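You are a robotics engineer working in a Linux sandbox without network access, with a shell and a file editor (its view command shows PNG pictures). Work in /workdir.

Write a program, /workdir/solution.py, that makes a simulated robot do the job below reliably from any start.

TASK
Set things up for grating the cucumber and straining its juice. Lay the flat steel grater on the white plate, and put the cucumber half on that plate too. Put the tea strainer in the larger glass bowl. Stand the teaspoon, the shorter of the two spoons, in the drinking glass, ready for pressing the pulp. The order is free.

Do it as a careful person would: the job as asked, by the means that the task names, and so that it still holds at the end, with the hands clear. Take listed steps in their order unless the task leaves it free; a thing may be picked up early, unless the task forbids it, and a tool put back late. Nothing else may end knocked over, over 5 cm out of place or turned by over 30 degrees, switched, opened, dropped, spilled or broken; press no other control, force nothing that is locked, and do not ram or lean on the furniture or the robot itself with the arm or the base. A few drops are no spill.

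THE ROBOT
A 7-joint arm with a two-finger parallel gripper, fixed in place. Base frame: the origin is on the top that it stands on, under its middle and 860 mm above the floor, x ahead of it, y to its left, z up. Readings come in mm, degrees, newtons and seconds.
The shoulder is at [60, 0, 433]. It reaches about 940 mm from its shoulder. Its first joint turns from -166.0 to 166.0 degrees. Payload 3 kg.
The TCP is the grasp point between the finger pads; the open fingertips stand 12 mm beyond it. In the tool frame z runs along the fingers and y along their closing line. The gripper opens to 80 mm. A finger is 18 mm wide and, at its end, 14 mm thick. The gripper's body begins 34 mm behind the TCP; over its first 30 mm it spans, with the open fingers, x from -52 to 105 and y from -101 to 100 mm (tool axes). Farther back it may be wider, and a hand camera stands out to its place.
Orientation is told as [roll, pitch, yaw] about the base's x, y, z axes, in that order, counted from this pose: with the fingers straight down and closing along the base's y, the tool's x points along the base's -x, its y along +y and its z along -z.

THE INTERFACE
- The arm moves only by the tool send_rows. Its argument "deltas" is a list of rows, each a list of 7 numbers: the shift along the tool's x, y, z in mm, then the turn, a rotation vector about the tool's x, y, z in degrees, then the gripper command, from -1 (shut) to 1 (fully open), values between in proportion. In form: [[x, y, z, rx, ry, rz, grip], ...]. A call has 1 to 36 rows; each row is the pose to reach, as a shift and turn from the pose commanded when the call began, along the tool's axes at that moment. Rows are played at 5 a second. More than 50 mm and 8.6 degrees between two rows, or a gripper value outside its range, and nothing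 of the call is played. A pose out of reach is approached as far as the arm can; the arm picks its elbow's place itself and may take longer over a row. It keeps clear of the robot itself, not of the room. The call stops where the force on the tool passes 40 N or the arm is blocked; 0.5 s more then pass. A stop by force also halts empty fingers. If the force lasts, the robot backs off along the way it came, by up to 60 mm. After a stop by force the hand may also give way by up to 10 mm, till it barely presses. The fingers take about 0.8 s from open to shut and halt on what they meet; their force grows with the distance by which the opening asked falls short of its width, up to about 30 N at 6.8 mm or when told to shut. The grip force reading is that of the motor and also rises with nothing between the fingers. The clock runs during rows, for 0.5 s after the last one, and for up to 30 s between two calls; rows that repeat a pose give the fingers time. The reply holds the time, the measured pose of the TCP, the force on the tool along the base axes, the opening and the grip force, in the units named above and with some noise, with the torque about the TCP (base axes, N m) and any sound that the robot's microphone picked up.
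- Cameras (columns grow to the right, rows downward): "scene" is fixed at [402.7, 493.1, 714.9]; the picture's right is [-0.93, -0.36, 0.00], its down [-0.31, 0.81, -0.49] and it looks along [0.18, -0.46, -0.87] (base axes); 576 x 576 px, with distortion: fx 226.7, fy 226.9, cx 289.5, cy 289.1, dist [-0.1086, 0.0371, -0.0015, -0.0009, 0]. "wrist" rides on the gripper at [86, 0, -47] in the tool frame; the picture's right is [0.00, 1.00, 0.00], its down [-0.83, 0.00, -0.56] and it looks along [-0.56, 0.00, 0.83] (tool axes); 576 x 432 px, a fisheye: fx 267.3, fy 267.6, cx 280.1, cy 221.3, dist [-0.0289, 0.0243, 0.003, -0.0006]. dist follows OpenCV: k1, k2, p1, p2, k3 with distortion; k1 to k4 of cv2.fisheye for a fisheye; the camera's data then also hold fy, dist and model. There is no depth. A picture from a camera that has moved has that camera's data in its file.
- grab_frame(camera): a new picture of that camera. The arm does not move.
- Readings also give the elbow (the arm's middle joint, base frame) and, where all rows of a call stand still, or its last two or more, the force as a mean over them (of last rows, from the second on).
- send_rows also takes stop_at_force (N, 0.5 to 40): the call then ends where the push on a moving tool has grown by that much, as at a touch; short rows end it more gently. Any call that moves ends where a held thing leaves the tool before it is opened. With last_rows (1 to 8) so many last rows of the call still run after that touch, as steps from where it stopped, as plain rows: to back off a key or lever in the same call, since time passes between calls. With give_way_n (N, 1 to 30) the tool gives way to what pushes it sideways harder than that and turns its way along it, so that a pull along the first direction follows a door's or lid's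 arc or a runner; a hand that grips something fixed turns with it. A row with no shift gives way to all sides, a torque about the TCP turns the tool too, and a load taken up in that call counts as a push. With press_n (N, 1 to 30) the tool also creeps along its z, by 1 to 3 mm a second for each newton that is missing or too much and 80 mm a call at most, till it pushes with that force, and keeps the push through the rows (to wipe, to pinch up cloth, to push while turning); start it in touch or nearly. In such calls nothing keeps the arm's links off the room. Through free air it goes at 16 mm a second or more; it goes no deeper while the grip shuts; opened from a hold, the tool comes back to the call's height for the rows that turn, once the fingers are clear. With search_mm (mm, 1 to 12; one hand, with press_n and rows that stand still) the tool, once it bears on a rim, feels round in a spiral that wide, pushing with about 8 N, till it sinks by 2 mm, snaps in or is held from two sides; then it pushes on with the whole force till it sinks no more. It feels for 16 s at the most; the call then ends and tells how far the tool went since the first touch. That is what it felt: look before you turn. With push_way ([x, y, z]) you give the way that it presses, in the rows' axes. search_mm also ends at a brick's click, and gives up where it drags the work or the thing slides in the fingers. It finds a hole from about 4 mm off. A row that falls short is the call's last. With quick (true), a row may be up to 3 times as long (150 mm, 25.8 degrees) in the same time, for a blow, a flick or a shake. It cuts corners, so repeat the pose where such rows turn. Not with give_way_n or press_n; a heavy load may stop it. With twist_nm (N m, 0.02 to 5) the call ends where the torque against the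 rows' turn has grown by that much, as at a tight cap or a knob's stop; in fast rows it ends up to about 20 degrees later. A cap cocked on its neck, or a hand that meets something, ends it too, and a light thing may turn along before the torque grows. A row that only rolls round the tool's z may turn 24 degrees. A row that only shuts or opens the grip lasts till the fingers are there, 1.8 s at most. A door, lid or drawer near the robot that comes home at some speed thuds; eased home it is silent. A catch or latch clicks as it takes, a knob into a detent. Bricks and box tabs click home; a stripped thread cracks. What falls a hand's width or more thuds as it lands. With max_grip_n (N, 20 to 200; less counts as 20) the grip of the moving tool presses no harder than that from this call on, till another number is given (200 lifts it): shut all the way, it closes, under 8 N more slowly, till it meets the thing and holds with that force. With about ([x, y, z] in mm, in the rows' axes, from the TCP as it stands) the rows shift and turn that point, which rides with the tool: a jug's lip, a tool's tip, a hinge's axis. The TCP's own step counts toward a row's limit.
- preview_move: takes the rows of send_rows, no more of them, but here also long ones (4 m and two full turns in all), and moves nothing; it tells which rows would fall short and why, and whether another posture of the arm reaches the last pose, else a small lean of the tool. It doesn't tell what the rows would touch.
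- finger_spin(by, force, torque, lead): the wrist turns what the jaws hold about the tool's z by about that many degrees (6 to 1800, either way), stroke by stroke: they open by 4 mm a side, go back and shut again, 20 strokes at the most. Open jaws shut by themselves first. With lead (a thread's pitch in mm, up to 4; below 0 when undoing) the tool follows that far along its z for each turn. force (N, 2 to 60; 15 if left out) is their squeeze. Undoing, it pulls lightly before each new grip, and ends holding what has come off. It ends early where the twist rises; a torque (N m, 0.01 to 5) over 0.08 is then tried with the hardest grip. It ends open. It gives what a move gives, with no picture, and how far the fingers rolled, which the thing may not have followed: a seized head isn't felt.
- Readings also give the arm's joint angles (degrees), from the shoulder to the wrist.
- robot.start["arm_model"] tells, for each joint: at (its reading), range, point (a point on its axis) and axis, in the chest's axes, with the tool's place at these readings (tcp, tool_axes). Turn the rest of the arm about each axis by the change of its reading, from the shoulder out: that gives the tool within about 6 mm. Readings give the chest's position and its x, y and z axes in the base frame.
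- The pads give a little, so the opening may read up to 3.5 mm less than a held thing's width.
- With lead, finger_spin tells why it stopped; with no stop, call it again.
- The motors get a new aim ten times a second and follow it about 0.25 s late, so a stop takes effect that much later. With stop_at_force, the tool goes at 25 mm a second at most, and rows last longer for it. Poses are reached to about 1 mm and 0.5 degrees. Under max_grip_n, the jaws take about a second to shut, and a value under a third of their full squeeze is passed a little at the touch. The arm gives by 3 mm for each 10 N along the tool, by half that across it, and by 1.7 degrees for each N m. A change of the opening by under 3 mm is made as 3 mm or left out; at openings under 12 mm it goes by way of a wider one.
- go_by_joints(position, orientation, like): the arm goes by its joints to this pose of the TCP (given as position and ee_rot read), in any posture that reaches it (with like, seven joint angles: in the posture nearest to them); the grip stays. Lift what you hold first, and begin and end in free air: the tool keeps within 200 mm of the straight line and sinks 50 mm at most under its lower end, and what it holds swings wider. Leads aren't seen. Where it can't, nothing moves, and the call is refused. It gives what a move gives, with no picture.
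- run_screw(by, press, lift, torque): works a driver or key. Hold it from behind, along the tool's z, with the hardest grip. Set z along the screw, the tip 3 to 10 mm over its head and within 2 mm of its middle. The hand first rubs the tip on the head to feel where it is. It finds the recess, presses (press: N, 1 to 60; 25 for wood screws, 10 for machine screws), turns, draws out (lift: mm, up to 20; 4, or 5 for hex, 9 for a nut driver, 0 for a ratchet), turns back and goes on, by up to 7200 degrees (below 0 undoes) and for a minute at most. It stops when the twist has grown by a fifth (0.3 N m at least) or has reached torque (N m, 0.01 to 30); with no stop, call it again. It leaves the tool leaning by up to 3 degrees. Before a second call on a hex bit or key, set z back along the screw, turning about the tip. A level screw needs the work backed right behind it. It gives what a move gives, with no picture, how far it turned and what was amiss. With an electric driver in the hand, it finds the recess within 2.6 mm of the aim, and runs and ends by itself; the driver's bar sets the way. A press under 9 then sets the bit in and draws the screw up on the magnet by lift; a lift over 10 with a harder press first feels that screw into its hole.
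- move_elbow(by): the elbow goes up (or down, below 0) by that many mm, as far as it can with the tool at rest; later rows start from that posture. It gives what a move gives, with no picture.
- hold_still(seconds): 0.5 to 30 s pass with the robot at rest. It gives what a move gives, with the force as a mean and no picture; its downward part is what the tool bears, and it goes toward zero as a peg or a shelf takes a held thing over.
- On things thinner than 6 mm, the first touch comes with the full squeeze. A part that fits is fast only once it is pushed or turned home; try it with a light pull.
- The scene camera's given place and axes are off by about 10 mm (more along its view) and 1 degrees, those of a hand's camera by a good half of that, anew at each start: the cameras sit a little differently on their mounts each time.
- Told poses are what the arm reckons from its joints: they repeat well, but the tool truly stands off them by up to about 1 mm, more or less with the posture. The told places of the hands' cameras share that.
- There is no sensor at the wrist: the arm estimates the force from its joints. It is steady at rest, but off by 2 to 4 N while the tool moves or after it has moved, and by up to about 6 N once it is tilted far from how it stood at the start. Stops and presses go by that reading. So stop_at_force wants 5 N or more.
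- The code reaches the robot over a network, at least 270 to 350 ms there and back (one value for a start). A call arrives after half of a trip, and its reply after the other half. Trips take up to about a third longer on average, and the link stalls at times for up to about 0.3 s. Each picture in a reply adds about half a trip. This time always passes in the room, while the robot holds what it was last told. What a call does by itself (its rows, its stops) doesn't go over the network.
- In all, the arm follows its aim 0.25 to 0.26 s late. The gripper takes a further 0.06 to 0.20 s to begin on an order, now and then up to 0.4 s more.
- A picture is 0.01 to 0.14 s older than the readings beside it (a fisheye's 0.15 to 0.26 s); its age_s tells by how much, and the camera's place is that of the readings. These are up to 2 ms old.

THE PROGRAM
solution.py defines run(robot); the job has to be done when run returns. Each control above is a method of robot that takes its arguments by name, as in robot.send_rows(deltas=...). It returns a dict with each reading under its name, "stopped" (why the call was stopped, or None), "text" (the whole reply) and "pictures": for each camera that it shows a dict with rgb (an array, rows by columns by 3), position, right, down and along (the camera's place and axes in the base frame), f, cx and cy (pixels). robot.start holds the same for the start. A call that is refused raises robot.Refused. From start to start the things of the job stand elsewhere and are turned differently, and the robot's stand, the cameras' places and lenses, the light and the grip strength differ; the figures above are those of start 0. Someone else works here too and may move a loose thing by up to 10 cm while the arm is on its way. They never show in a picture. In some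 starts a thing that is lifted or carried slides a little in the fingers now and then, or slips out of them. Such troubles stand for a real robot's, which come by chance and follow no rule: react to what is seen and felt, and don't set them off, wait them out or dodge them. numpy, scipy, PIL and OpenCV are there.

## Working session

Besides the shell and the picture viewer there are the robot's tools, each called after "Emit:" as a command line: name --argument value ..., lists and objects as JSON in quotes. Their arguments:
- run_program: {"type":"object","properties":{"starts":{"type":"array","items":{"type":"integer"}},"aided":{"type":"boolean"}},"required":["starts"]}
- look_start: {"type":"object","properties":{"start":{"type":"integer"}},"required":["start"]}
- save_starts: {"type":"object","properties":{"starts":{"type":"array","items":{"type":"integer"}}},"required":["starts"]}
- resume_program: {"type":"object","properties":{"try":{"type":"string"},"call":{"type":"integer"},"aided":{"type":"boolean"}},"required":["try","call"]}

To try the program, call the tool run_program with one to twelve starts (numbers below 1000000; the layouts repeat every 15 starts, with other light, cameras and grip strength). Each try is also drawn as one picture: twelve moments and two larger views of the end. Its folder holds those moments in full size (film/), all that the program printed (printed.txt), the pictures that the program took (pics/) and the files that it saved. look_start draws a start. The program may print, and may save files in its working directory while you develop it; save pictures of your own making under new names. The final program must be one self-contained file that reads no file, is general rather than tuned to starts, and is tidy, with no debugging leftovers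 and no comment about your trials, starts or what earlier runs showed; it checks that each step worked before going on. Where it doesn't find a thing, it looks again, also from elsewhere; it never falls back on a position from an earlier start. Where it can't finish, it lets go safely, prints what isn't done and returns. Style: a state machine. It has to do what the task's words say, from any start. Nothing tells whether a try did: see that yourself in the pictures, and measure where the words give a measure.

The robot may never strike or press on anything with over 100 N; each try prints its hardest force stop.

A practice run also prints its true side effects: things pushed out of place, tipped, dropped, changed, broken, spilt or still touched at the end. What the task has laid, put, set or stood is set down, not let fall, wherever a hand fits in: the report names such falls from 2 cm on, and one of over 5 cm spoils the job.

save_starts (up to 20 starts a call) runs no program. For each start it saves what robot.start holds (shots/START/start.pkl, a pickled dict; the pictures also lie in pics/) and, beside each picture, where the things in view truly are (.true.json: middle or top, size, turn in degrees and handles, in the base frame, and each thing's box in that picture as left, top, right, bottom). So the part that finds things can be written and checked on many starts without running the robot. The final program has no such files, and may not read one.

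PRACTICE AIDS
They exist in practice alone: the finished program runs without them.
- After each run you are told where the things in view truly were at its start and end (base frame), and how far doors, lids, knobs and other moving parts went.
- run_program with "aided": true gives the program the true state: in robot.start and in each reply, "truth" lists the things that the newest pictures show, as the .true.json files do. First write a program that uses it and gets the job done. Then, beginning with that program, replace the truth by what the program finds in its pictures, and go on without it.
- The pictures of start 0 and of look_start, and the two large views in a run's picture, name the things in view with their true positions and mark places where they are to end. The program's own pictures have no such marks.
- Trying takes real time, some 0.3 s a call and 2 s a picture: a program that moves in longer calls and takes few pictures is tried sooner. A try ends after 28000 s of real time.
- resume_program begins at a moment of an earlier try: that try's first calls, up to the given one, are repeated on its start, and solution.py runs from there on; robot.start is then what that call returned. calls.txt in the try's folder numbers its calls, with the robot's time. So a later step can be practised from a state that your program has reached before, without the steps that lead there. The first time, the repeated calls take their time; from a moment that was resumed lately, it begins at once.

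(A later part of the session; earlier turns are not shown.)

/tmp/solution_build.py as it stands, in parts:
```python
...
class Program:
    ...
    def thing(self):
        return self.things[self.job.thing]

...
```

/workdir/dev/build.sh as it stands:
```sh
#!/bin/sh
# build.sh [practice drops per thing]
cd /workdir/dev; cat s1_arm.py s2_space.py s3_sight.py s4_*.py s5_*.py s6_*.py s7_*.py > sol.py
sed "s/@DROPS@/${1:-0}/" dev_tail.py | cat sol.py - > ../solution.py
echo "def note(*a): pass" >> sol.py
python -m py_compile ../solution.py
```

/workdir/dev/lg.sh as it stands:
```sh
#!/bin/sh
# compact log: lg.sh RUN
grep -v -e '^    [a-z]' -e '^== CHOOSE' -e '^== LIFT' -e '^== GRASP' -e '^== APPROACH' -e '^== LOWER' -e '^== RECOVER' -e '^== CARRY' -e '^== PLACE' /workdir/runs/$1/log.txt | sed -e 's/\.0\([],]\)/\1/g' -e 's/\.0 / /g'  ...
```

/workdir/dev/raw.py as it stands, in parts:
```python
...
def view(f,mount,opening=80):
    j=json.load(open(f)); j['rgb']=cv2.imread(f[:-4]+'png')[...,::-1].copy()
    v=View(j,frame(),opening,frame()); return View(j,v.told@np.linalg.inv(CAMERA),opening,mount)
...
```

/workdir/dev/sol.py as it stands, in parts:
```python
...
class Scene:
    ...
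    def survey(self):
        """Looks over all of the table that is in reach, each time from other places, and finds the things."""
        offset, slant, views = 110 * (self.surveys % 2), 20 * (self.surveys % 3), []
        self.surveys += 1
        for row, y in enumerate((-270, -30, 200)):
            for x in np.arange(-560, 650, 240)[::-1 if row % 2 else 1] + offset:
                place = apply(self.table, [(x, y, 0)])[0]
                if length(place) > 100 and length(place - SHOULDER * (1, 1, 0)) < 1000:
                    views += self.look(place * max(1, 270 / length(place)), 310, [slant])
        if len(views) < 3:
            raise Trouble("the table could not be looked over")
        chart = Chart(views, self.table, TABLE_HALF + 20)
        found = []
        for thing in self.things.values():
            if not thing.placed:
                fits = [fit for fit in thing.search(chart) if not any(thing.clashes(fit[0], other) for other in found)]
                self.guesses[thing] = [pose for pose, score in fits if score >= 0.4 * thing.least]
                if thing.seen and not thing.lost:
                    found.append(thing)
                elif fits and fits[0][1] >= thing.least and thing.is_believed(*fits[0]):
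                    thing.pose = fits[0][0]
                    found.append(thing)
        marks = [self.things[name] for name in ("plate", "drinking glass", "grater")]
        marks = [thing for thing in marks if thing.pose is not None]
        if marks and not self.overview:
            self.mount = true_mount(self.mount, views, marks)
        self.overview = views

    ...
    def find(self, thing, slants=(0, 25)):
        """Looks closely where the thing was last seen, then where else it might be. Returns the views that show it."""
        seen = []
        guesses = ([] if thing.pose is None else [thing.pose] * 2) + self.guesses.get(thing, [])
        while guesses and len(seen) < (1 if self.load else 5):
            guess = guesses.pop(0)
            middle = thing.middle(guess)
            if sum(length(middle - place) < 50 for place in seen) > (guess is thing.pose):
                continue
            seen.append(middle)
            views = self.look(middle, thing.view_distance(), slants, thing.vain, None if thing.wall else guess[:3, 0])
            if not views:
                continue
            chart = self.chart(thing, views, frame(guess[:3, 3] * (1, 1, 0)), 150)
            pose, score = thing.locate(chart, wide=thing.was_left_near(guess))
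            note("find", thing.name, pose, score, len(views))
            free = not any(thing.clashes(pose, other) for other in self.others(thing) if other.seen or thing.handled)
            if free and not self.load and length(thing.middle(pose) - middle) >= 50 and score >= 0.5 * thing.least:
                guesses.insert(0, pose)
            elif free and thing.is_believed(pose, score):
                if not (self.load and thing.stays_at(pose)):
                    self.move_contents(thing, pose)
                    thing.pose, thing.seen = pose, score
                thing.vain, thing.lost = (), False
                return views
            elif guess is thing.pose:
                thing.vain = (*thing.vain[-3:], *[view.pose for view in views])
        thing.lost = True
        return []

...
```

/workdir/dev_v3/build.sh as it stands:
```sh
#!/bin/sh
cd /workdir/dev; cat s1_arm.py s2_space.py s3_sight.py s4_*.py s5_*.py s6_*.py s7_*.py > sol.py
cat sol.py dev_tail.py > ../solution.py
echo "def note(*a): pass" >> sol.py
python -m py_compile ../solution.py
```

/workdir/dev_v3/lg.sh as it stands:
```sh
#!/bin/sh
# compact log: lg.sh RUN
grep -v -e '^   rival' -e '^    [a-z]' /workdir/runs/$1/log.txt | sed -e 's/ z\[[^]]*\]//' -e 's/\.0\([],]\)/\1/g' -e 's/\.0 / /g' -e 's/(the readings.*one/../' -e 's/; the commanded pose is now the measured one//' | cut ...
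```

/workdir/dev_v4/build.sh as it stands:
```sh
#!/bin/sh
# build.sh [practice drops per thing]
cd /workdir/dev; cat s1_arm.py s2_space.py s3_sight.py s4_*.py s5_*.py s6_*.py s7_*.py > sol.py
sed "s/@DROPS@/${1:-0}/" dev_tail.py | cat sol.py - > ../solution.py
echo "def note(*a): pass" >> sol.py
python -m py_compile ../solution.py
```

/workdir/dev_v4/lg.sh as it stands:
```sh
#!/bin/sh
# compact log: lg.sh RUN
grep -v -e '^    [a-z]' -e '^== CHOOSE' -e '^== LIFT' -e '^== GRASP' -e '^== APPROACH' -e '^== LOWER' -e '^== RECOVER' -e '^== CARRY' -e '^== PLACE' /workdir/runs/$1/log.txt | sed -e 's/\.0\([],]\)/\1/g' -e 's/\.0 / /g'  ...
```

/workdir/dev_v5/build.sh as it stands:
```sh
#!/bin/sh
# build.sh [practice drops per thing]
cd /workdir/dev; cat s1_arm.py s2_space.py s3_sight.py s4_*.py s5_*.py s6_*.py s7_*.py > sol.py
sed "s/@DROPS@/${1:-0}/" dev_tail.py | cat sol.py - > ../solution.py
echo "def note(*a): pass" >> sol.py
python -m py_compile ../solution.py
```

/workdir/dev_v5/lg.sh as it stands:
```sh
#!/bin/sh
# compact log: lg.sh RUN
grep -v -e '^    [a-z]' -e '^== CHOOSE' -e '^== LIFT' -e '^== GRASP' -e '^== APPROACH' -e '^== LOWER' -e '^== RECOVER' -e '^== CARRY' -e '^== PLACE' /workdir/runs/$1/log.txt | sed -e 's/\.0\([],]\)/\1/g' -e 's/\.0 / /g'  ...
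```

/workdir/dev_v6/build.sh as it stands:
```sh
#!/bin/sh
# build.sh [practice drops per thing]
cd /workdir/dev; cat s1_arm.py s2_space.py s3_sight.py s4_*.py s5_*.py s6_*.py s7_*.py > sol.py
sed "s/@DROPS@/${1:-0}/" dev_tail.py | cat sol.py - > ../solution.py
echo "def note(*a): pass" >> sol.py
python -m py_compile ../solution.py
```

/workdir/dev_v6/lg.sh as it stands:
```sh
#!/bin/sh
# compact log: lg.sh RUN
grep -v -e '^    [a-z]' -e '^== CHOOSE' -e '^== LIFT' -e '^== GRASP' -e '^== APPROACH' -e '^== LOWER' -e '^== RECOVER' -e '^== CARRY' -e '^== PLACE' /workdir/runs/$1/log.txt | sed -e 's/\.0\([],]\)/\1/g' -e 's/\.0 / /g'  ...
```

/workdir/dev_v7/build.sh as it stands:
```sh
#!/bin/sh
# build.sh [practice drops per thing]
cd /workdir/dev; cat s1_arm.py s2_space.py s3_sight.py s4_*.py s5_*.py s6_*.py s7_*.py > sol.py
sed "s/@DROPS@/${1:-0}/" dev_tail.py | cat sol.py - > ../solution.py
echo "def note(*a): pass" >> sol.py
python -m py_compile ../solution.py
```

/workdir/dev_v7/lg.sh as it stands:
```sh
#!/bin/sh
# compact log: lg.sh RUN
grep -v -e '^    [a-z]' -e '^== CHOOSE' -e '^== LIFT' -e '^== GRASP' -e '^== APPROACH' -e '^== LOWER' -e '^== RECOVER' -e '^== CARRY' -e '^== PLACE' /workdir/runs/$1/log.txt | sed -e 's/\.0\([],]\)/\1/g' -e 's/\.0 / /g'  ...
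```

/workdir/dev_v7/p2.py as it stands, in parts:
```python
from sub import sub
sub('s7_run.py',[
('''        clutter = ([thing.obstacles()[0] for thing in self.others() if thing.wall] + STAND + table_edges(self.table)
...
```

View /tmp/s.png

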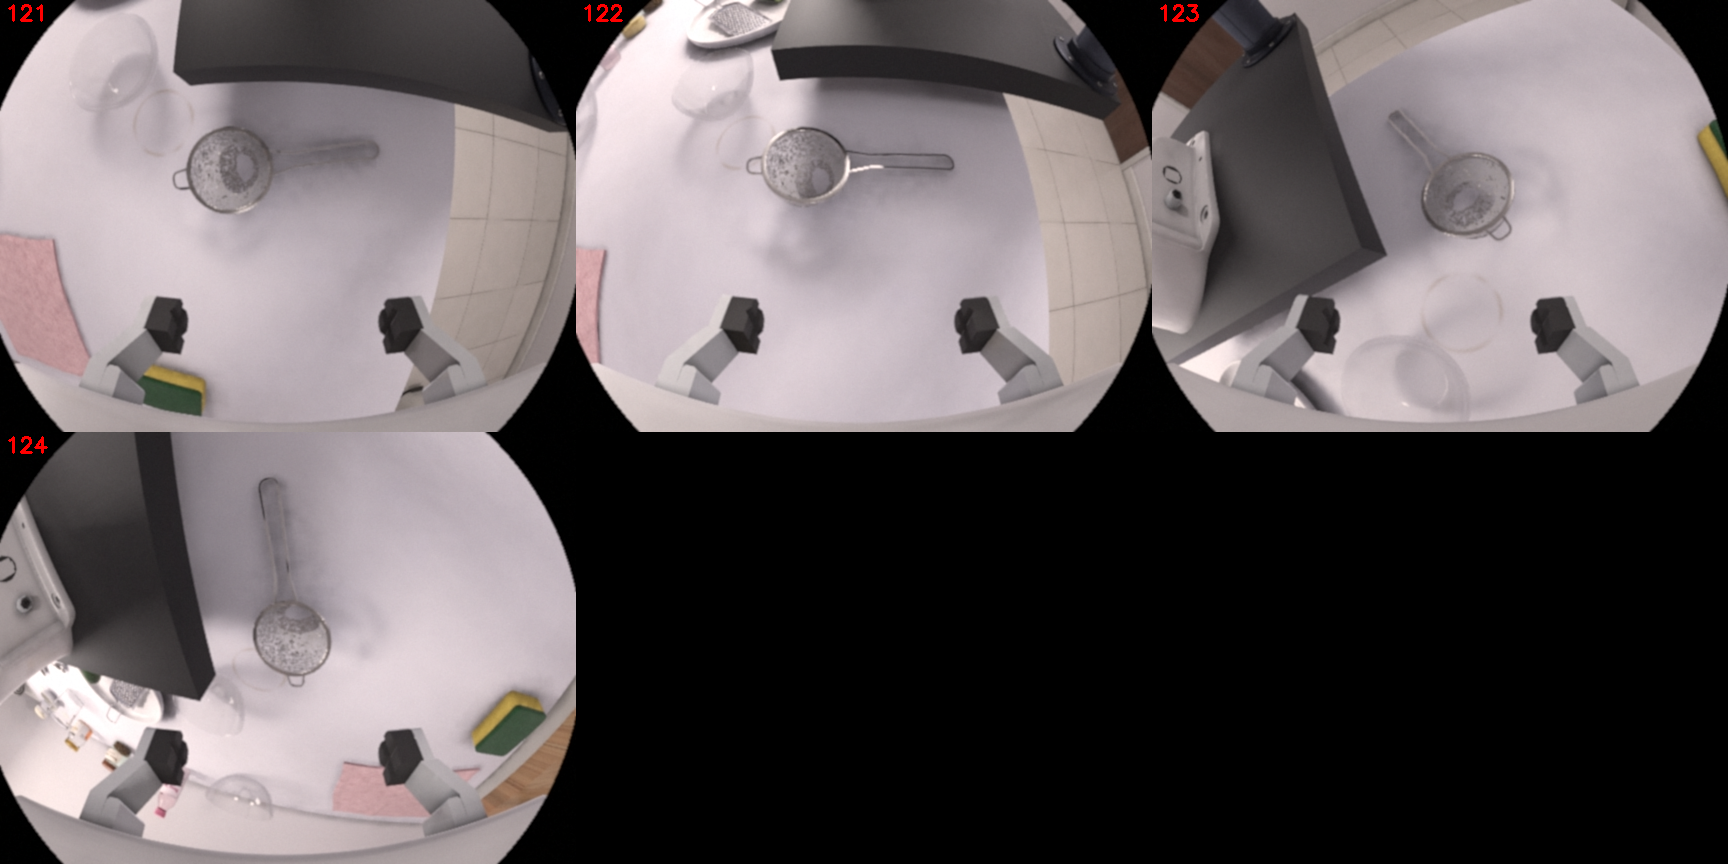

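```bash
cd /workdir; rm -rf dev_v10; mkdir dev_v10; cp dev/s?_*.py dev/dev_tail.py dev_v10/; cd dev; cat sub.py; cat > /tmp/p.py <<'E'
from sub import *
import re
f='s7_run.py'; s=open(f).read()
def rep(a,b):
    global s
    assert s.count(a)==1,a
    s=s.replace(a,b)
rep('''        """Looks closely where the thing was last seen, then where else it might be. Returns the views that show it."""
        seen = []
''','''        """Looks closely where the thing was last seen, then where else it might be. Returns the views that show it.

        Where it was last seen, and where it shows faintly, it is looked for once more from other sides.
        """
        seen, faint = [], None
''')
rep('''for place in seen) > (guess is thing.pose):''','''for place in seen) > (guess is thing.pose or guess is faint):''')
rep('''            elif guess is thing.pose:
                thing.vain = (*thing.vain[-3:], *[view.pose for view in views])
''','''            elif guess is thing.pose or free and score >= 0.75 * thing.least:
                thing.vain = (*thing.vain[-3:], *[view.pose for view in views])
                guesses.insert(0, guess)
                faint = guess
''')
rep("if score >= 0.4 * thing.least]","if score >= 0.3 * thing.least]")
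open(f,'w').write(s)
E
PYTHONPATH=.:$PYTHONPATH python /tmp/p.py; sed -n 158,200p s7_run.py; grep -n "^MAX_" s*.py | grep -v sol.py; cat final.sh; head -40 s1_arm.py
```

```text
def sub(path, pairs):
    s=open(path).read()
    for a,b in pairs:
        assert s.count(a)==1,(path,s.count(a),a)
        s=s.replace(a,b)
    open(path,'w').write(s)
        """A chart for finding the thing near a level frame on the table."""
        taken = [(other.pose[:3, 3], other.wall[-1][0]) for other in self.others(thing) if other.wall and other.seen]
        return Chart(views, footing, (half, half), taken)

    def find(self, thing, slants=(0, 25)):
        """Looks closely where the thing was last seen, then where else it might be. Returns the views that show it.

        Where it was last seen, and where it shows faintly, it is looked for once more from other sides.
        """
        seen, faint = [], None
        guesses = ([] if thing.pose is None else [thing.pose] * 2) + self.guesses.get(thing, [])
        while guesses and len(seen) < (1 if self.load else 5):
            guess = guesses.pop(0)
            middle = thing.middle(guess)
            if sum(length(middle - place) < 50 for place in seen) > (guess is thing.pose or guess is faint):
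                continue
            seen.append(middle)
            views = self.look(middle, thing.view_distance(), slants, thing.vain, None if thing.wall else guess[:3, 0])
            if not views:
                continue
            chart = self.chart(thing, views, frame(guess[:3, 3] * (1, 1, 0)), 150)
            pose, score = thing.locate(chart, wide=thing.was_left_near(guess))
            note("find", thing.name, pose, score, len(views))
            free = not any(thing.clashes(pose, other) for other in self.others(thing) if other.seen or thing.handled)
            if free and not self.load and length(thing.middle(pose) - middle) >= 50 and score >= 0.5 * thing.least:
                guesses.insert(0, pose)
            elif free and thing.is_believed(pose, score):
                if not (self.load and thing.stays_at(pose)):
                    self.move_contents(thing, pose)
                    thing.pose, thing.seen = pose, score
                thing.vain, thing.lost = (), False
                return views
            elif guess is thing.pose or free and score >= 0.75 * thing.least:
                thing.vain = (*thing.vain[-3:], *[view.pose for view in views])
                guesses.insert(0, guess)
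                faint = guess
        thing.lost = True
        return []

    def move_contents(self, vessel, pose):
        """What has been placed in a vessel goes along with it, when that turns up at another pose."""
        if vessel.filled and not vessel.stays_at(pose):
            for thing in self.others(vessel):
s7_run.py:282:MAX_TRIES, MAX_IDLE, MAX_ALARMS, MAX_SURVEYS, MAX_TROUBLES = 25, 9, 3, 6, 150
#!/bin/sh
# builds the clean ../solution.py
cd /workdir/dev; cat s1_arm.py s2_space.py s3_sight.py s4_*.py s5_*.py s6_*.py s7_*.py | grep -v '^ *note(' > ../solution.py
python -m py_compile ../solution.py; cp ../solution.py final.py; md5sum ../solution.py
"""Sets things up for grating a cucumber and straining its juice.

The grater and the cucumber half go on the plate, the tea strainer goes in the larger bowl, and the teaspoon
is stood in the drinking glass.

The things are found by fitting their shapes to pictures of the wrist camera. Each pick is planned together with
its placing, against a model of the arm and of what stands round it. A thing that can't be taken well where it
lies is first moved to a better spot. Every step is checked by sight or by feel, and what has gone amiss is
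looked for and taken up anew. The state machine that does so, Program, stands at the end of the file.

Lengths are in mm, angles in degrees, places in the base frame. The table top is z = 0.
"""

import itertools
from dataclasses import dataclass, field, replace
from enum import Enum, auto
from functools import lru_cache, partial

import cv2
import numpy as np
from scipy.optimize import least_squares
from scipy.sparse.csgraph import dijkstra
from scipy.spatial.transform import Rotation

UP = np.array([0.0, 0.0, 1.0])


# ---------------------------------------------------------------- geometry

def turn(axis, angle):
    """Rotation matrices about the x, y or z axis (0, 1, 2) for an array of angles."""
    angle = np.radians(angle)
    i, j = (axis + 1) % 3, (axis + 2) % 3
    m = np.zeros(np.shape(angle) + (3, 3))
    m[..., axis, axis] = 1
    m[..., i, i] = m[..., j, j] = np.cos(angle)
    m[..., j, i] = np.sin(angle)
    m[..., i, j] = -np.sin(angle)
    return m
```

```bash
cd /workdir/dev; ./build.sh; grep -n "^DROPS" ../solution.py
```

```text
2064:DROPS=0; SPOON_IN=False; FORCE_DRAG=0; FAKE_MOVE=0; FAKED=set()
```

Emit:
run_program --starts '[70,65,100]' --aided true

```text
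start 70: the program ran to its end; ended at 841 s after 398 calls; force stops 0; side effects: none; picture: runs/037_start70/film.png
truly, at the start (base frame, mm): grater middle [-32.0, -473.0, 2.0], turned 1.0 degrees; plate middle [271.0, -56.0, 11.0], turned 12.0 degrees; cucumber half middle [-82.0, -229.0, 19.0], turned 73.0 degrees; tea strainer middle [78.0, 272.0, 24.0], turned 9.0 degrees; large glass bowl middle [563.0, 161.0, 35.0], turned -156.0 degrees; teaspoon middle [280.0, -346.0, 7.0], turned 74.0 degrees; tumbler middle [413.0, -343.0, 46.0], turned 64.0 degrees; oil dropper bottle middle [606.0, -50.0, 610.0], turned -94.0 degrees; lid middle [600.0, -29.0, 144.0], turned -82.0 degrees; oil dropper bottle middle [606.0, 10.0, 610.0], turned -100.0 degrees; clay mask jar middle [606.0, -140.0, 595.0], turned -88.0 degrees; coffee jar middle [594.0, 108.0, 617.0], turned -63.0 degrees; lid middle [606.0, -140.0, 618.0], turned -88.0 degrees; lid middle [606.0, -50.0, 645.0], turned -94.0 degrees; lid middle [606.0, 10.0, 645.0], turned -100.0 degrees; lid middle [594.0, 108.0, 659.0], turned -63.0 degrees
truly, at the end (base frame, mm): grater middle [324.0, -56.0, 19.0], turned 61.0 degrees; plate middle [271.0, -56.0, 11.0], turned 12.0 degrees; cucumber half middle [264.0, -105.0, 25.0], turned 172.0 degrees; tea strainer middle [543.0, 129.0, 57.0], turned 61.0 degrees; large glass bowl middle [561.0, 160.0, 35.0], turned -158.0 degrees; teaspoon middle [412.0, -330.0, 67.0], turned -91.0 degrees; tumbler middle [413.0, -343.0, 46.0], turned 64.0 degrees; lid middle [600.0, -29.0, 144.0], turned -82.0 degrees; small glass bowl middle [240.0, 171.0, 24.0], turned -90.0 degrees; coffee jar middle [594.0, 108.0, 617.0], turned -63.0 degrees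; rose water bottle middle [600.0, -29.0, 74.0], turned -82.0 degrees; oil dropper bottle middle [606.0, 10.0, 610.0], turned -100.0 degrees; oil dropper bottle middle [606.0, -50.0, 610.0], turned -94.0 degrees; lid middle [594.0, 108.0, 659.0], turned -63.0 degrees; green clay jar middle [641.0, 218.0, 617.0], turned -105.0 degrees; lid middle [606.0, 10.0, 645.0], turned -100.0 degrees
truly, parts that move: kitchen scale tare button slides from 0 (shut) to 2 (open) mm: -0 at the start, -0 to -0 on the way, -0 at the end; dial turns from 0 (shut) to 355 (open) degrees: 0 at the start, 0 to 0 on the way, 0 at the end; kettle switch turns from 0 (shut) to 14 (open) degrees: 0 at the start, 0 to 0 on the way, 0 at the end; kettle lid turns from 0 (shut) to 82 (open) degrees: -0 at the start, -0 to -0 on the way, -0 at the end

start 65: the program ran to its end; ended at 474 s after 240 calls; force stops 0; side effects: none; picture: runs/037_start65/film.png
truly, at the start (base frame, mm): grater middle [17.0, -874.0, 2.0], turned 6.0 degrees; plate middle [191.0, -466.0, 11.0], turned -14.0 degrees; cucumber half middle [-5.0, -688.0, 19.0], turned -115.0 degrees; tea strainer middle [0.0, -200.0, 24.0], turned 0.0 degrees; large glass bowl middle [494.0, -222.0, 35.0], turned -35.0 degrees; teaspoon middle [172.0, -748.0, 7.0], turned -135.0 degrees; tumbler middle [418.0, -532.0, 46.0], turned 96.0 degrees; lid middle [568.0, -450.0, 144.0], turned -82.0 degrees; rose water bottle middle [568.0, -450.0, 74.0], turned -82.0 degrees; small glass bowl middle [208.0, -250.0, 24.0], turned -90.0 degrees; lid middle [573.0, -570.0, 86.0], turned -96.0 degrees
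truly, at the end (base frame, mm): grater middle [149.0, -435.0, 19.0], turned -151.0 degrees; plate middle [191.0, -466.0, 11.0], turned -14.0 degrees; cucumber half middle [231.0, -427.0, 25.0], turned -21.0 degrees; tea strainer middle [460.0, -210.0, 57.0], turned -20.0 degrees; large glass bowl middle [494.0, -222.0, 35.0], turned -35.0 degrees; teaspoon middle [424.0, -521.0, 67.0], turned -120.0 degrees; tumbler middle [418.0, -532.0, 46.0], turned 96.0 degrees; small glass bowl middle [208.0, -250.0, 24.0], turned -90.0 degrees; face cloth middle [502.0, 33.0, 3.0], its own corners [[365.0, 155.0, 4.0], [378.0, -94.0, 3.0], [630.0, -83.0, 4.0], [617.0, 166.0, 4.0]], 100% lying open; lid middle [568.0, -450.0, 144.0], turned -82.0 degrees; sponge middle [230.0, 120.0, 16.0]; rose water bottle middle [568.0, -450.0, 74.0], turned -82.0 degrees
truly, parts that move: kettle lid turns from 0 (shut) to 82 (open) degrees: -0 at the start, -0 to -0 on the way, -0 at the end; kettle switch turns from 0 (shut) to 14 (open) degrees: 0 at the start, 0 to 0 on the way, 0 at the end; kitchen scale tare button slides from 0 (shut) to 2 (open) mm: -0 at the start, -0 to -0 on the way, -0 at the end

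start 100: the program ran to its end; ended at 800 s after 372 calls; force stops 0; side effects: none; picture: runs/037_start100/film.png
truly, at the start (base frame, mm): grater middle [-32.0, -473.0, 2.0], turned 1.0 degrees; plate middle [271.0, -56.0, 11.0], turned 12.0 degrees; cucumber half middle [-82.0, -229.0, 19.0], turned 73.0 degrees; tea strainer middle [78.0, 272.0, 24.0], turned 9.0 degrees; large glass bowl middle [563.0, 161.0, 35.0], turned -156.0 degrees; teaspoon middle [280.0, -346.0, 7.0], turned 74.0 degrees; tumbler middle [413.0, -343.0, 46.0], turned 64.0 degrees; lid middle [600.0, -29.0, 144.0], turned -82.0 degrees; coffee jar middle [594.0, 108.0, 617.0], turned -63.0 degrees; rose water bottle middle [600.0, -29.0, 74.0], turned -82.0 degrees; oats jar middle [618.0, 295.0, 617.0], turned -32.0 degrees; lid middle [605.0, -149.0, 86.0], turned -96.0 degrees; small glass bowl middle [240.0, 171.0, 24.0], turned -90.0 degrees; rice flour jar middle [586.0, 402.0, 617.0], turned -78.0 degrees; gram flour jar middle [605.0, -149.0, 45.0], turned -96.0 degrees; lid middle [586.0, 402.0, 659.0], turned -78.0 degrees
truly, at the end (base frame, mm): grater middle [308.0, -94.0, 18.0], turned 75.0 degrees; plate middle [269.0, -64.0, 11.0], turned 12.0 degrees; cucumber half middle [280.0, -8.0, 25.0], turned 140.0 degrees; tea strainer middle [556.0, 119.0, 58.0], turned 81.0 degrees; large glass bowl middle [563.0, 161.0, 35.0], turned -156.0 degrees; teaspoon middle [407.0, -332.0, 67.0], turned -60.0 degrees; tumbler middle [413.0, -343.0, 46.0], turned 64.0 degrees; lid middle [600.0, -29.0, 144.0], turned -82.0 degrees; small glass bowl middle [240.0, 171.0, 24.0], turned -90.0 degrees; coffee jar middle [594.0, 108.0, 617.0], turned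 -63.0 degrees; rose water bottle middle [600.0, -29.0, 74.0], turned -82.0 degrees; lid middle [605.0, -149.0, 86.0], turned -96.0 degrees; oats jar middle [618.0, 295.0, 617.0], turned -32.0 degrees; gram flour jar middle [605.0, -149.0, 45.0], turned -96.0 degrees
truly, parts that move: kitchen scale tare button slides from 0 (shut) to 2 (open) mm: -0 at the start, -0 to -0 on the way, -0 at the end; dial turns from 0 (shut) to 355 (open) degrees: 0 at the start, 0 to 0 on the way, 0 at the end
```

```bash
cd /workdir/dev; for s in 70 65 100; do echo "#### $s"; ./lg.sh 037_start$s | grep -E "^==|strainer|slipped|!!|^[A-Z]" | grep -vE "^== (DESCEND|CHECK)|track" | cut -c1-150; done
```

```text
#### 70
== ORIENT  call 0 t 0
== SURVEY  call 7 t 10
 find tea strainer score 0.06 [364,640,24] y-0 t0 true [78,272,24] y9 t0 err 465.7 pic 21 views 2
 find tea strainer score 0.09 [679,526,24] y-101 t0 true [78,272,24] y9 t0 err 652.6 pic 23 views 2
== LOCATE grater call 62 t 131
 !! send_rows call 81 stopped in row 7: force changed by as much as was aske [-36,-438,15] w 80.0
 !! go_by_joints call 87 the held thing left the tool [151,-338,73] w 13.0
CARRY: the grater has slipped out
== LOCATE grater call 89 t 182
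 !! send_rows call 110 stopped in row 7: force changed by as much as was aske [163,-337,15] w 80.0
 !! send_rows call 122 stopped in row 3: force changed by as much as was aske [292,-40,26] w 64.3
== LOCATE cucumber half call 130 t 267
== LOCATE tea strainer call 168 t 334
 find tea strainer score 0.06 [364,640,24] y-1 t0 true [78,272,24] y9 t0 err 465.5 pic 60 views 2
 find tea strainer score 0.09 [680,525,24] y-101 t0 true [78,272,24] y9 t0 err 652.9 pic 62 views 2
The tea strainer is not where it was thought to be.
== SURVEY tea strainer call 182 t 362
 find tea strainer score 0.30 [79,272,24] y9 t0 true [78,272,24] y9 t0 err 1.4 pic 81 views 2
 find tea strainer score 0.26 [78,272,24] y10 t0 true [78,272,24] y9 t0 err 0.2 pic 83 views 2
 find tea strainer score 0.20 [281,-592,24] y4 t0 true [78,272,24] y9 t0 err 887.3 pic 85 views 2
 find tea strainer score 0.15 [255,-473,24] y-5 t0 true [78,272,24] y9 t0 err 766.1 pic 87 views 2
== LOCATE tea strainer call 248 t 491
 find tea strainer score 0.43 [77,272,24] y9 t0 true [78,272,24] y9 t0 err 1.2 pic 91 views 2
CARRY: no way to set the tea strainer down
CARRY: no way to set the tea strainer down
CARRY: no way to set the tea strainer down
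CARRY: no way to set the tea strainer down
CARRY: no way to set the tea strainer down
CARRY: no way to set the tea strainer down
CARRY: no way to set the tea strainer down
== LET_GO tea strainer call 273 t 542
 (truth: tea strainer [89,291,64] -> [78,286,24] tilt 3 tcp [133,296,78] )
== LOCATE tea strainer call 276 t 553
 placed tea strainer score 0.09 met True [579,113,59] y91 t34 true [78,286,24] y8 t3 err 529.8 pic 97
 propped tea strainer score 0.37 (flat 0.34) [78,287,27] y6 t2 true [78,286,24] y8 t3 err 0.9 pic 100
 propped tea strainer score 0.37 (flat 0.34) [79,287,27] y7 t1 true [78,286,24] y8 t3 err 1.1 pic 100
 find tea strainer score 0.37 [79,287,27] y6 t2 true [78,286,24] y8 t3 err 1 pic 100 views 3
== LOCATE tea strainer call 305 t 636
 placed tea strainer score 0.09 met True [578,114,57] y92 t33 true [43,439,24] y90 t3 err 626.1 pic 107
 propped tea strainer score 0.48 (flat 0.44) [45,440,27] y90 t1 true [43,439,24] y90 t3 err 2.1 pic 110
 propped tea strainer score 0.48 (flat 0.44) [45,440,27] y90 t1 true [43,439,24] y90 t3 err 2 pic 110
 find tea strainer score 0.48 [45,441,27] y90 t2 true [43,439,24] y90 t3 err 2.3 pic 110 views 3
 !! send_rows call 337 stopped in row 4: force changed by as much as was aske [537,117,63] w 17.3
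 (truth: tea strainer [540,124,58] -> [543,129,57] tilt 33 tcp [537,117,63] )
 placed tea strainer score 0.78 met True [544,128,57] y61 t32 true [543,129,57] y61 t33 err 1.4 pic 118
== LOCATE teaspoon call 345 t 738
 !! send_rows call 364 stopped in row 7: force changed by as much as was aske [265,-392,14] w 24.3
== REVIEW teaspoon call 384 t 816
== REVIEW grater call 390 t 825
 placed tea strainer score 0.77 met True [544,128,58] y61 t32 true [543,129,57] y61 t33 err 1.4 pic 134
== REVIEW tea strainer call 396 t 835
== WITHDRAW tea strainer call 396 t 835
== FINISH tea strainer call 398 t 841 real 720 MB 315
Done: lay the grater on the plate
Done: put the cucumber half on the plate
Done: put the tea strainer in the larger bowl
Done: stand the teaspoon in the glass
#### 65
== ORIENT  call 0 t 0
== SURVEY  call 12 t 21
== LOCATE grater call 43 t 68
The grater has slid in the fingers.
== LOCATE cucumber half call 85 t 170
== LOCATE tea strainer call 120 t 230
 find tea strainer score 0.64 [2,-200,24] y-0 t0 true [0,-200,24] y0 t0 err 1.6 pic 45 views 2
== LOCATE tea strainer call 147 t 279
 placed tea strainer score 0.07 met True [473,-199,48] y-23 t166 true [11,-443,24] y-89 t3 err 522.1 pic 52
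 propped tea strainer score 0.74 (flat 0.70) [11,-444,26] y-89 t1 true [11,-443,24] y-89 t3 err 1.3 pic 55
 find tea strainer score 0.70 [12,-444,24] y-89 t0 true [11,-443,24] y-89 t3 err 1 pic 55 views 3
 placed tea strainer score 0.78 met True [461,-209,59] y-22 t34 true [460,-210,57] y-20 t33 err 1 pic 63
== LOCATE teaspoon call 188 t 376
== REVIEW teaspoon call 226 t 448
== REVIEW grater call 232 t 457
 placed tea strainer score 0.87 met True [461,-209,57] y-21 t33 true [460,-210,57] y-20 t33 err 1.2 pic 79
== REVIEW tea strainer call 237 t 464
== WITHDRAW tea strainer call 237 t 464
== FINISH tea strainer call 240 t 473 real 366 MB 275
Done: lay the grater on the plate
Done: put the cucumber half on the plate
Done: put the tea strainer in the larger bowl
Done: stand the teaspoon in the glass
#### 100
== ORIENT  call 0 t 0
== SURVEY  call 10 t 19
 find tea strainer score 0.47 [79,273,24] y9 t0 true [78,272,24] y9 t0 err 1.9 pic 22 views 2
== LOCATE grater call 65 t 140
 !! send_rows call 83 stopped in row 7: force changed by as much as was aske [-34,-440,15] w 80.0
 !! go_by_joints call 89 the held thing left the tool [38,-429,75] w 8.7
CARRY: the grater has slipped out
== LOCATE grater call 91 t 187
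 !! send_rows call 111 stopped in row 7: force changed by as much as was aske [9,-440,15] w 79.8
 !! send_rows call 115 stopped in row 6: the held thing left the tool [11,-454,78] w 28.7
LIFT: the grater has slipped out
== LOCATE grater call 118 t 250
 !! send_rows call 138 stopped in row 7: force changed by as much as was aske [9,-428,15] w 80.0
 !! send_rows call 142 stopped in row 6: the held thing left the tool [10,-442,76] w 14.5
LIFT: the grater has slipped out
== LOCATE grater call 145 t 312
 !! send_rows call 165 stopped in row 7: force changed by as much as was aske [12,-467,16] w 79.5
 !! send_rows call 174 stopped in row 9: the held thing left the tool [266,-142,57] w 0.0
LOWER: the grater has slipped out
== LOCATE grater call 177 t 388
 !! send_rows call 210 stopped in row 3: force changed by as much as was aske [277,-82,24] w 64.4
== LOCATE cucumber half call 218 t 485
== LOCATE tea strainer call 254 t 550
 find tea strainer score 0.45 [79,273,24] y9 t0 true [78,272,24] y9 t0 err 1.9 pic 85 views 2
== LOCATE tea strainer call 281 t 603
 placed tea strainer score 0.10 met True [578,116,61] y93 t34 true [66,446,24] y94 t3 err 609 pic 92
 propped tea strainer score 0.67 (flat 0.64) [66,448,26] y93 t6 true [66,446,24] y94 t3 err 1.6 pic 95
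 find tea strainer score 0.64 [66,448,24] y94 t0 true [66,446,24] y94 t3 err 1.7 pic 95 views 3
 placed tea strainer score 0.82 met True [557,120,59] y80 t34 true [556,119,58] y81 t34 err 1.9 pic 103
== LOCATE teaspoon call 318 t 694
 !! send_rows call 337 stopped in row 7: force changed by as much as was aske [266,-395,15] w 24.4
== REVIEW teaspoon call 359 t 774
== REVIEW grater call 365 t 785
 placed tea strainer score 0.83 met True [557,120,59] y80 t33 true [556,119,58] y81 t34 err 1.6 pic 119
== REVIEW tea strainer call 371 t 795
== WITHDRAW tea strainer call 371 t 795
== FINISH tea strainer call 372 t 800 real 630 MB 301
Done: lay the grater on the plate
Done: put the cucumber half on the plate
Done: put the tea strainer in the larger bowl
Done: stand the teaspoon in the glass
```

```bash
cd /workdir/dev; awk '/LOCATE tea strainer call 248/,/call 305/' ../runs/037_start70/log.txt | cut -c1-190; sed -n 262,280p ../runs/037_start70/calls.txt | cut -c1-260
```

```text
== LOCATE tea strainer call 248 t 491
   find large bowl score 0.52 [562, 161, 0] true [563, 161, 35] err 1.4 pic 89 views 2
   find tea strainer score 0.43 [77, 272, 24] y9 t0 true [78, 272, 24] y9 t0 err 1.2 pic 91 views 2
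== APPROACH tea strainer call 259 t 515
   plan 4.5 PARK [44, 0, 36] 70 50 a-20 b-23 cam- [75, 19, -1, 151, 12, 41, 4] 
   track tea strainer score 0.18 seen 0.43 rival 0.18 at 3 [79, 272, 24] y9 t0 true [78, 272, 24] y9 t0 err 1.3 pic 92
== DESCEND tea strainer call 262 t 524
   track tea strainer score 0.33 seen 0.43 rival 0.33 at 1 [80, 272, 24] y9 t0 true [78, 272, 24] y9 t0 err 2.4 pic 93
   down off [0.4, 0.2, -0.4] F [2.3, 0.3, 2.6] w 80.0 gf 0.0
== GRASP tea strainer call 268 t 536
   shut off [0.4, 0.1, -0.4] F [2.4, 0.3, 2.7] w 65.9 gf 17.2
== LIFT tea strainer call 271 t 539
   hold w 65.9 n 54 present 0.26 best 0.61 [-2, 0, -36] SLID [95, 297, 84] y3 t36 true [89, 291, 97] y8 t1 err 8.9 pic 95
== CARRY tea strainer call 273 t 542
CARRY: no way to set the tea strainer down
== RECOVER tea strainer call 273 t 542
== CARRY tea strainer call 273 t 542
CARRY: no way to set the tea strainer down
== RECOVER tea strainer call 273 t 542
== CARRY tea strainer call 273 t 542
CARRY: no way to set the tea strainer down
== RECOVER tea strainer call 273 t 542
== CARRY tea strainer call 273 t 542
CARRY: no way to set the tea strainer down
== RECOVER tea strainer call 273 t 542
== CARRY tea strainer call 273 t 542
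CARRY: no way to set the tea strainer down
== RECOVER tea strainer call 273 t 542
== CARRY tea strainer call 273 t 542
CARRY: no way to set the tea strainer down
== RECOVER tea strainer call 273 t 542
== CARRY tea strainer call 273 t 542
CARRY: no way to set the tea strainer down
== RECOVER tea strainer call 273 t 542
== LET_GO tea strainer call 273 t 542
   (truth: tea strainer [89, 291, 64] -> [78, 286, 24] tilt 3 tcp [133, 296, 78] )
== CHOOSE tea strainer call 276 t 553 real 384 MB 315
== LOCATE tea strainer call 276 t 553
   find large bowl score 0.49 [563, 160, 0] true [563, 161, 35] err 1.5 pic 97 views 2
   placed tea strainer score 0.09 met True [579, 113, 59] y91 t34 true [78, 286, 24] y8 t3 err 529.8 pic 97
   propped tea strainer score 0.37 (flat 0.34) [78, 287, 27] y6 t2 true [78, 286, 24] y8 t3 err 0.9 pic 100
   propped tea strainer score 0.37 (flat 0.34) [79, 287, 27] y7 t1 true [78, 286, 24] y8 t3 err 1.1 pic 100
   find tea strainer score 0.37 [79, 287, 27] y6 t2 true [78, 286, 24] y8 t3 err 1.0 pic 100 views 3
== APPROACH tea strainer call 287 t 571
   plan 4.0 PARK [44, 0, 36] 70 35 a-11 b-9 cam- [59, 14, 15, 161, 11, 20, 22] 
   track tea strainer score 0.31 seen 0.37 rival 0.32 at 2 [79, 285, 27] y7 t2 true [78, 286, 24] y8 t3 err 1.4 pic 101
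== DESCEND tea strainer call 289 t 604
   track tea strainer score 0.41 seen 0.37 rival 0.41 at 1 [80, 285, 27] y7 t2 true [78, 286, 24] y8 t3 err 2.4 pic 102
   down off [-0.0, 0.3, 0.3] F [-0.3, -0.6, 1.7] w 79.8 gf 0.1
== GRASP tea strainer call 295 t 616
   shut off [-0.0, 0.2, 0.3] F [-0.2, -0.6, 1.9] w 64.0 gf 17.7
== LIFT tea strainer call 298 t 619
   hold w 64.0 n 46 present 0.80 best 0.80 [0, 0, 0]  [86, 292, 102] y7 t2 true [85, 293, 98] y8 t3 err 1.4 pic 104
== CARRY tea strainer call 300 t 622
   placing 1.2 PARK [48, 439, 24] y89 t0  tool tilt 14 way [[48, 484, 112], [48, 484, 37]] shows False
   route extra (0, 0) [[47, 441, 100]]
== LOWER tea strainer call 301 t 626
   hold w 64.0 n 46 present 0.77 best 0.77 [0, 0, 0]  [47, 439, 99] y89 t0 true [46, 439, 96] y90 t4 err 1.2 pic 105
== PLACE tea strainer call 302 t 626
   down off [-0.3, 0.3, 1.3] F [0.7, -0.5, 4.2] w 64.0 gf 18.6
== CHOOSE tea strainer call 305 t 636 real 509 MB 315
262 524.6 s grab_frame
263 526.7 s send_rows
264 527.8 s send_rows
265 530.6 s send_rows
266 530.9 s grab_frame
267 533.7 s send_rows
268 536.0 s send_rows
269 537.1 s send_rows
270 539.1 s send_rows
271 539.5 s grab_frame
272 542.2 s send_rows
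273 542.5 s grab_frame
274 547.5 s send_rows
275 549.1 s send_rows
276 553.4 s send_rows
277 554.9 s send_rows
278 557.6 s go_by_joints
279 558.0 s grab_frame
280 560.2 s go_by_joints
```

```bash
cd /workdir/dev; cat s2_space.py
```

```text
# ---------------------------------------------------------------- free space

TABLE_HALF = np.array([750.0, 400.0])       # in the table's frame, y points to the wall
FLAT_THINGS = 20.0                          # always kept clear for things that are not looked for
TALL_THINGS = 95.0                          # kept clear in free moves with an empty hand
LIFT_HEIGHT, CARRY_HEIGHT = 40.0, 92.0      # a load is lifted to the one, and goes over the other only at need
NO_LOAD = np.zeros((0, 4))


@dataclass
class Block:
    """A box in a frame, its upright edges rounded by a radius; with no size but the radius it is a cylinder."""
    pose: np.ndarray
    half: tuple
    heights: tuple
    margin: float
    radius: float = 0.0

    def distance(self, points):
        local = (points - self.pose[:3, 3]) @ self.pose[:3, :3]
        x, y = abs(local[..., 0]) - self.half[0], abs(local[..., 1]) - self.half[1]
        side = np.hypot(np.maximum(x, 0), np.maximum(y, 0)) + np.minimum(np.maximum(x, y), 0) - self.radius
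        over = np.maximum(local[..., 2] - self.heights[1], self.heights[0] - local[..., 2])
        outside = np.hypot(np.maximum(side, 0), np.maximum(over, 0))
        return outside + np.minimum(np.maximum(side, over), 0) - self.margin


@dataclass
class Vessel:
    """A hollow round thing, given by the line of its inner wall as (radius, height) points."""
    middle: np.ndarray
    profile: tuple
    margin: float

    def distance(self, points):
        spot = length(points[..., :2] - self.middle[:2]) + 1j * points[..., 2]
        corners = [complex(*corner) for corner in self.profile]
        gaps = [abs(spot - a - np.clip(((spot - a) / (b - a)).real, 0, 1) * (b - a))
                for a, b in zip(corners, corners[1:])]
        return np.min(gaps, axis=0) - self.margin


def block(pose, xs, ys, heights, margin):
    return Block(pose @ frame([np.mean(xs), np.mean(ys), 0]), (np.ptp(xs) / 2, np.ptp(ys) / 2), heights, margin)


def post(place, radius, top, margin):
    return Block(frame([place[0], place[1], 0]), (0, 0), (-50, top), margin, radius)


FOOT_RADIUS = 138.0
STAND = [block(frame(), (-190, 147), (-130, 216), (68, 103), 7), post((0, 0), FOOT_RADIUS, 70, 7),
         post((-155, 170), 32, 1300, 20)]
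COLUMN = [post(SHOULDER, 85, 490, 15), block(frame(), (-95, 110), (-95, 95), (100, 220), 15)]


def furniture(table):
    """The wall with its shelf and brackets, and what stands beyond the table's two ends."""
    return [block(table, (-2000, 2000), (412, 900), (-900, 2000), 15),
            block(table, (-700, 400), (224, 450), (545, 800), 22),
            *[block(table, (x - 30, x + 65), ys, (low, 560), 22)
              for x in (-540, 220) for ys, low in (((370, 450), 355), ((320, 450), 440), ((250, 450), 500))],
            block(table, (-1500, -770), (-230, 450), (-900, 330), 15),
            block(table, (770, 1500), (-230, 450), (-900, 280), 15)]


def table_edges(table):
    x, y = TABLE_HALF
    return [block(table, xs, ys, (-900, 0), 60) for xs, ys in
            (((-2000, -x), (-2000, 2000)), ((x, 2000), (-2000, 2000)), ((-2000, 2000), (-2000, -y)))]


def clearance(obstacles, middles, radii):
    """The least free distance of balls of shape (..., n, 3) from the obstacles."""
    least = np.full(middles.shape[:-2], np.inf)
    for obstacle in obstacles if len(radii) else ():
        least = np.minimum(least, (obstacle.distance(middles) - radii).min(-1))
    return least


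@dataclass
class Space:
    """The obstacles of a move, the opening of the fingers, and balls round what they hold (tool frame).

    Zones are regions in which things may stand. In short moves at the work, fingers and load may enter them,
    and the load may touch the vessels. Berths are regions that only free moves go round. Clutter is what
    the middle of a load is not carried over, as long as there is another way.
    """
    obstacles: list
    zones: list = field(default_factory=list)
    berths: list = field(default_factory=list)
    vessels: list = field(default_factory=list)
    clutter: list = field(default_factory=list)
    opening: float = FULL_OPENING
    load: np.ndarray = field(default_factory=NO_LOAD.copy)

    def hand_room(self, poses):
        """Free distance round the hand. Fingers and load may come down to the table, the rest may not."""
        balls = np.vstack([HAND_BALLS, finger_balls(self.opening), self.load])
        middles = apply(poses, balls[:, :3])
        body, hand = middles[..., :len(HAND_BALLS), :], slice(len(balls) - len(self.load))
        return np.minimum.reduce([clearance(self.obstacles + STAND + COLUMN, middles, balls[:, 3]),
                                  clearance(self.vessels, middles[..., hand, :], balls[hand, 3]),
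                                  clearance(self.zones, body, HAND_BALLS[:, 3]),
                                  (body[..., 2] - HAND_BALLS[:, 3]).min(-1) - FLAT_THINGS])

    def load_room(self, obstacles, poses):
        return clearance(obstacles, apply(poses, self.load[:, :3]), self.load[:, 3])

    def lowest(self, poses):
        """The height of the lowest point of fingers and load."""
        balls = np.vstack([finger_balls(self.opening), self.load])
        return (apply(poses, balls[:, :3])[..., 2] - balls[:, 3]).min(-1)

    def load_middle(self, poses):
        return apply(poses, self.load[:, :3].sum(0, keepdims=True) / max(len(self.load), 1))

    def clutter_room(self, regions, poses):
        return clearance(regions, self.load_middle(poses), np.array([25.0]))

    def floor(self, places):
        """The height of what lies under the places: the floor of a vessel, or the table."""
        heights = np.zeros(len(places))
        for vessel in self.vessels:
            heights[length(places[:, :2] - vessel.middle[:2]) < vessel.profile[-1][0]] = vessel.profile[0][1]
        return heights

    def arm_room(self, joints):
        middles, radii = arm_balls(link_frames(joints))
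        outer = slice(-len(LINK_BALLS[4]) - len(LINK_BALLS[5]), None)
        return np.minimum.reduce([clearance(self.obstacles + self.zones + self.vessels + STAND, middles, radii),
                                  clearance(COLUMN, middles[..., outer, :], radii[outer]),
                                  (middles[..., 2] - radii).min(-1) - FLAT_THINGS])

    def travel_room(self, joints):
        """Free distances for free moves, in columns: from obstacles, zones, berths, things on the table, clutter."""
        poses, balls = tool_pose(joints), np.vstack([HAND_BALLS, finger_balls(self.opening), self.load])
        middles, radii = apply(poses, balls[:, :3]), balls[:, 3]
        return np.stack([np.minimum(clearance(self.obstacles + STAND + COLUMN, middles, radii), self.arm_room(joints)),
                         clearance(self.zones, middles, radii), clearance(self.berths, middles, radii),
                         (middles[..., 2] - radii).min(-1) - (FLAT_THINGS if len(self.load) else TALL_THINGS),
                         self.clutter_room(self.clutter, poses)], -1)

    def way_from(self, joints, poses):
        """The posture at the end of a free way along the poses, or None."""
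        way = follow(joints, poses)
        if way is None or min(self.hand_room(poses).min(), self.arm_room(way).min()) < 0:
            return None
        return way[-1]

    def best_postures(self, poses, near, tries=10):
        """For each pose its cheapest free posture and the cost of that, which is infinite if there is none."""
        best, costs = np.zeros((len(poses), 7)), np.full(len(poses), np.inf)
        index, joints = postures(poses)
        cost = awkwardness(joints) + 0.3 * length(joints - near) / 90
        order = np.lexsort((cost, index))
        rank = np.arange(len(order)) - np.searchsorted(index[order], index[order])
        order = order[(rank % 2 == 0) & (rank < 2 * tries)]
        index, joints = index[order], joints[order]
        room = self.arm_room(joints)
        cost = np.where(room > 0, cost[order] + np.maximum(0, 1 - room / 30) ** 2, np.inf)
        order = np.argsort(-cost)
        best[index[order]], costs[index[order]] = joints[order], cost[order]
        return best, costs

    def waypoints(self, start, goal, count, spread):
        """Postures strewn about the way from start to goal. Some are at the height of that way, some over its ends."""
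        rng, shares = np.random.default_rng(0), np.linspace(0, 1, count)[:, None]
        straight = start + shares * (goal - start)
        strewn, level = straight + rng.normal(0, spread, (count, 7)), tool_pose(straight)
        level[:, 2, 3] = np.linspace(level[0, 2, 3], level[-1, 2, 3], count)
        level[::2, :3, 3] = rng.permutation(level[::2, :3, 3])
        level = shifted(level, spread * rng.normal(0, (5, 5, 0.4), (count, 3)))
        level, costs = self.best_postures(level, (start + goal) / 2, tries=3)
        risen = [follow(end, between(tool_pose(end), shifted(tool_pose(end), 90 * UP), 30)) for end in (start, goal)]
        return np.vstack([strewn[within_limits(strewn)], level[np.isfinite(costs)],
                          *[way for way in risen if way is not None]])

    def route(self, start, goal, margin=(15, 15, 12, 6, 10)):
        """Postures that lead from start to goal by straight, free legs in joint space, or None."""
        ends = np.array([start, goal])
        end_room, end_places = np.minimum(self.travel_room(ends), margin) - 2, tool_pose(ends)[:, :3, 3]

        def free(joints):
            away = length(tool_pose(joints)[:, None, :3, 3] - end_places)[..., None]
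            return (self.travel_room(joints) > np.minimum(margin, (end_room + 0.1 * away).min(1))).all(-1)

        for count, spread, leg in ((0, 0, np.inf), (120, 12, 500), (300, 30, 70)):
            vias = self.waypoints(start, goal, count, spread) if count else ends[:0]
            nodes = np.vstack([ends, vias[free(vias)] if count else vias])
            places = tool_pose(nodes)[:, :3, 3]
            gaps = length(nodes[:, None] - nodes) + 0.2 * length(places[:, None] - places)
            costs = 20 + gaps + gaps ** 2 / leg
            proven = set()
            for _ in range(1 + count):
                before = dijkstra(costs, indices=0, return_predecessors=True)[1]
                if before[1] < 0:
                    break
                path = [1]
                while path[0] != 0:
                    path.insert(0, before[path[0]])
                for a, b in zip(path, path[1:]):
                    if (a, b) not in proven:
                        steps = int(abs(nodes[a] - nodes[b]).max() / 1.5) + 2
                        if not free(np.linspace(nodes[a], nodes[b], steps)).all():
                            costs[a, b] = costs[b, a] = 0
                            break
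                        proven.add((a, b))
                else:
                    return nodes[path[1:]]
        return None

    def careful_route(self, start, goal):
        """A route on which a load that slipped out would do least harm: as low and as clear of clutter as can be."""
        if not len(self.load):
            return self.route(start, goal)
        ends = tool_pose([start, goal])
        clutter = [region for region in self.clutter if self.clutter_room([region], ends).min() > -20]
        height = max(self.load_middle(ends)[..., 2].max() + 3, CARRY_HEIGHT)
        for extra, shrink in ((0, 0), (0, 45), (60, 0), (60, 45), (60, 2000), (2000, 2000)):
            regions = [replace(region, margin=region.margin - shrink) for region in clutter]
            ceiling = block(frame(), (-2000, 2000), (-2000, 2000), (height + extra + 35, 9000), 0)
            route = replace(self, clutter=regions + [ceiling]).route(start, goal)
            note("route", (extra, shrink), route, self)
            if route is not None:
                return route
        return None


# ---------------------------------------------------------------- driving the arm

class Trouble(Exception):
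    """A step did not come off."""


class Arm:
    """Moves the robot and keeps its newest reading and the pose that it was last told."""

    def __init__(self, robot):
        self.robot = robot
        self.grip = 1.0
        self.take(robot.start)

    def take(self, reading, told=None):
        """Notes a reply; tells whether the tool got to the pose that it was told."""
        self.reading = reading
        roll, pitch, yaw = reading["ee_rot"]
        self.pose = frame(reading["position"], yaw, pitch, roll) @ DOWN
        self.joints = np.array(reading["joint angles"], float)
        self.width = reading["width"]
        distance, angle = pose_gap(self.pose, self.pose if told is None else told)
        arrived = not reading["stopped"] and distance < 4.0 and angle < 2.0
        self.told = told if arrived and told is not None else self.pose
        return arrived

    def play(self, poses, **options):
        """Plays the poses as rows; tells whether all of them were reached."""
        for first in range(0, len(poses), 36):
            part = np.array(poses[first:first + 36])
            steps = np.linalg.inv(self.told) @ part
            rows = np.column_stack([steps[:, :3, 3], Rotation.from_matrix(steps[:, :3, :3]).as_rotvec(degrees=True),
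                                    np.full(len(part), self.grip)])
            if not self.take(self.robot.send_rows(deltas=rows.tolist(), **options), part[-1]):
                return False
        return True

    def glide(self, *goals, step=20.0, **options):
        """Goes straight from goal to goal, by so many mm a row."""
        return self.play(through([self.told, *goals], step), **options)

    def set_opening(self, opening, **options):
        self.grip = 2 * opening / FULL_OPENING - 1
        return self.play([self.told] * 3, **options)

    def held_width(self):
        """The width of what the shut fingers hold. After a stop they are given time to finish closing."""
        if self.reading["stopped"]:
            self.set_opening(0)
        return self.width

    def swing(self, goal, space, splits=2):
        """Goes straight in joint space, in pieces short enough for the tool to keep near each chord.

        A piece that is refused is halved, and in the end played as rows.
        """
        way = np.linspace(self.joints, goal, 21)
        poses = tool_pose(way)
        places = poses[:, :3, 3]
        bulge = length(places - np.linspace(places[0], places[-1], 21)).max()
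        if bulge > 120 or places[:, 2].min() < min(places[0, 2], places[-1, 2]) - 30:
            return self.swing(way[10], space, splits) and self.swing(goal, space, splits)
        angles = Rotation.from_matrix((poses[-1] @ DOWN)[:3, :3]).as_euler("xyz", degrees=True)
        try:
            return self.take(self.robot.go_by_joints(position=places[-1].tolist(), orientation=angles.tolist(),
                                                     like=way[-1].tolist()), poses[-1])
        except self.robot.Refused:
            note("refused", splits, self.joints, way[-1], places[0], places[-1])
            if splits:
                return self.swing(way[10], space, splits - 1) and self.swing(goal, space, splits - 1)
        rows = through([self.told, *poses[4::4]], 25)
        return space.way_from(self.joints, rows) is not None and self.play(rows)

    def travel(self, goal, space):
        """Goes to a posture by a free way; tells whether it got there."""
        route = space.careful_route(self.joints, goal)
        return route is not None and all(self.swing(posture, space) for posture in route)

    def reach(self, pose, space):
        """Goes to a pose of the tool by a free way; tells whether it got there."""
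        joints, costs = space.best_postures(pose[None], self.joints)
        return np.isfinite(costs[0]) and self.travel(joints[0], space)
```

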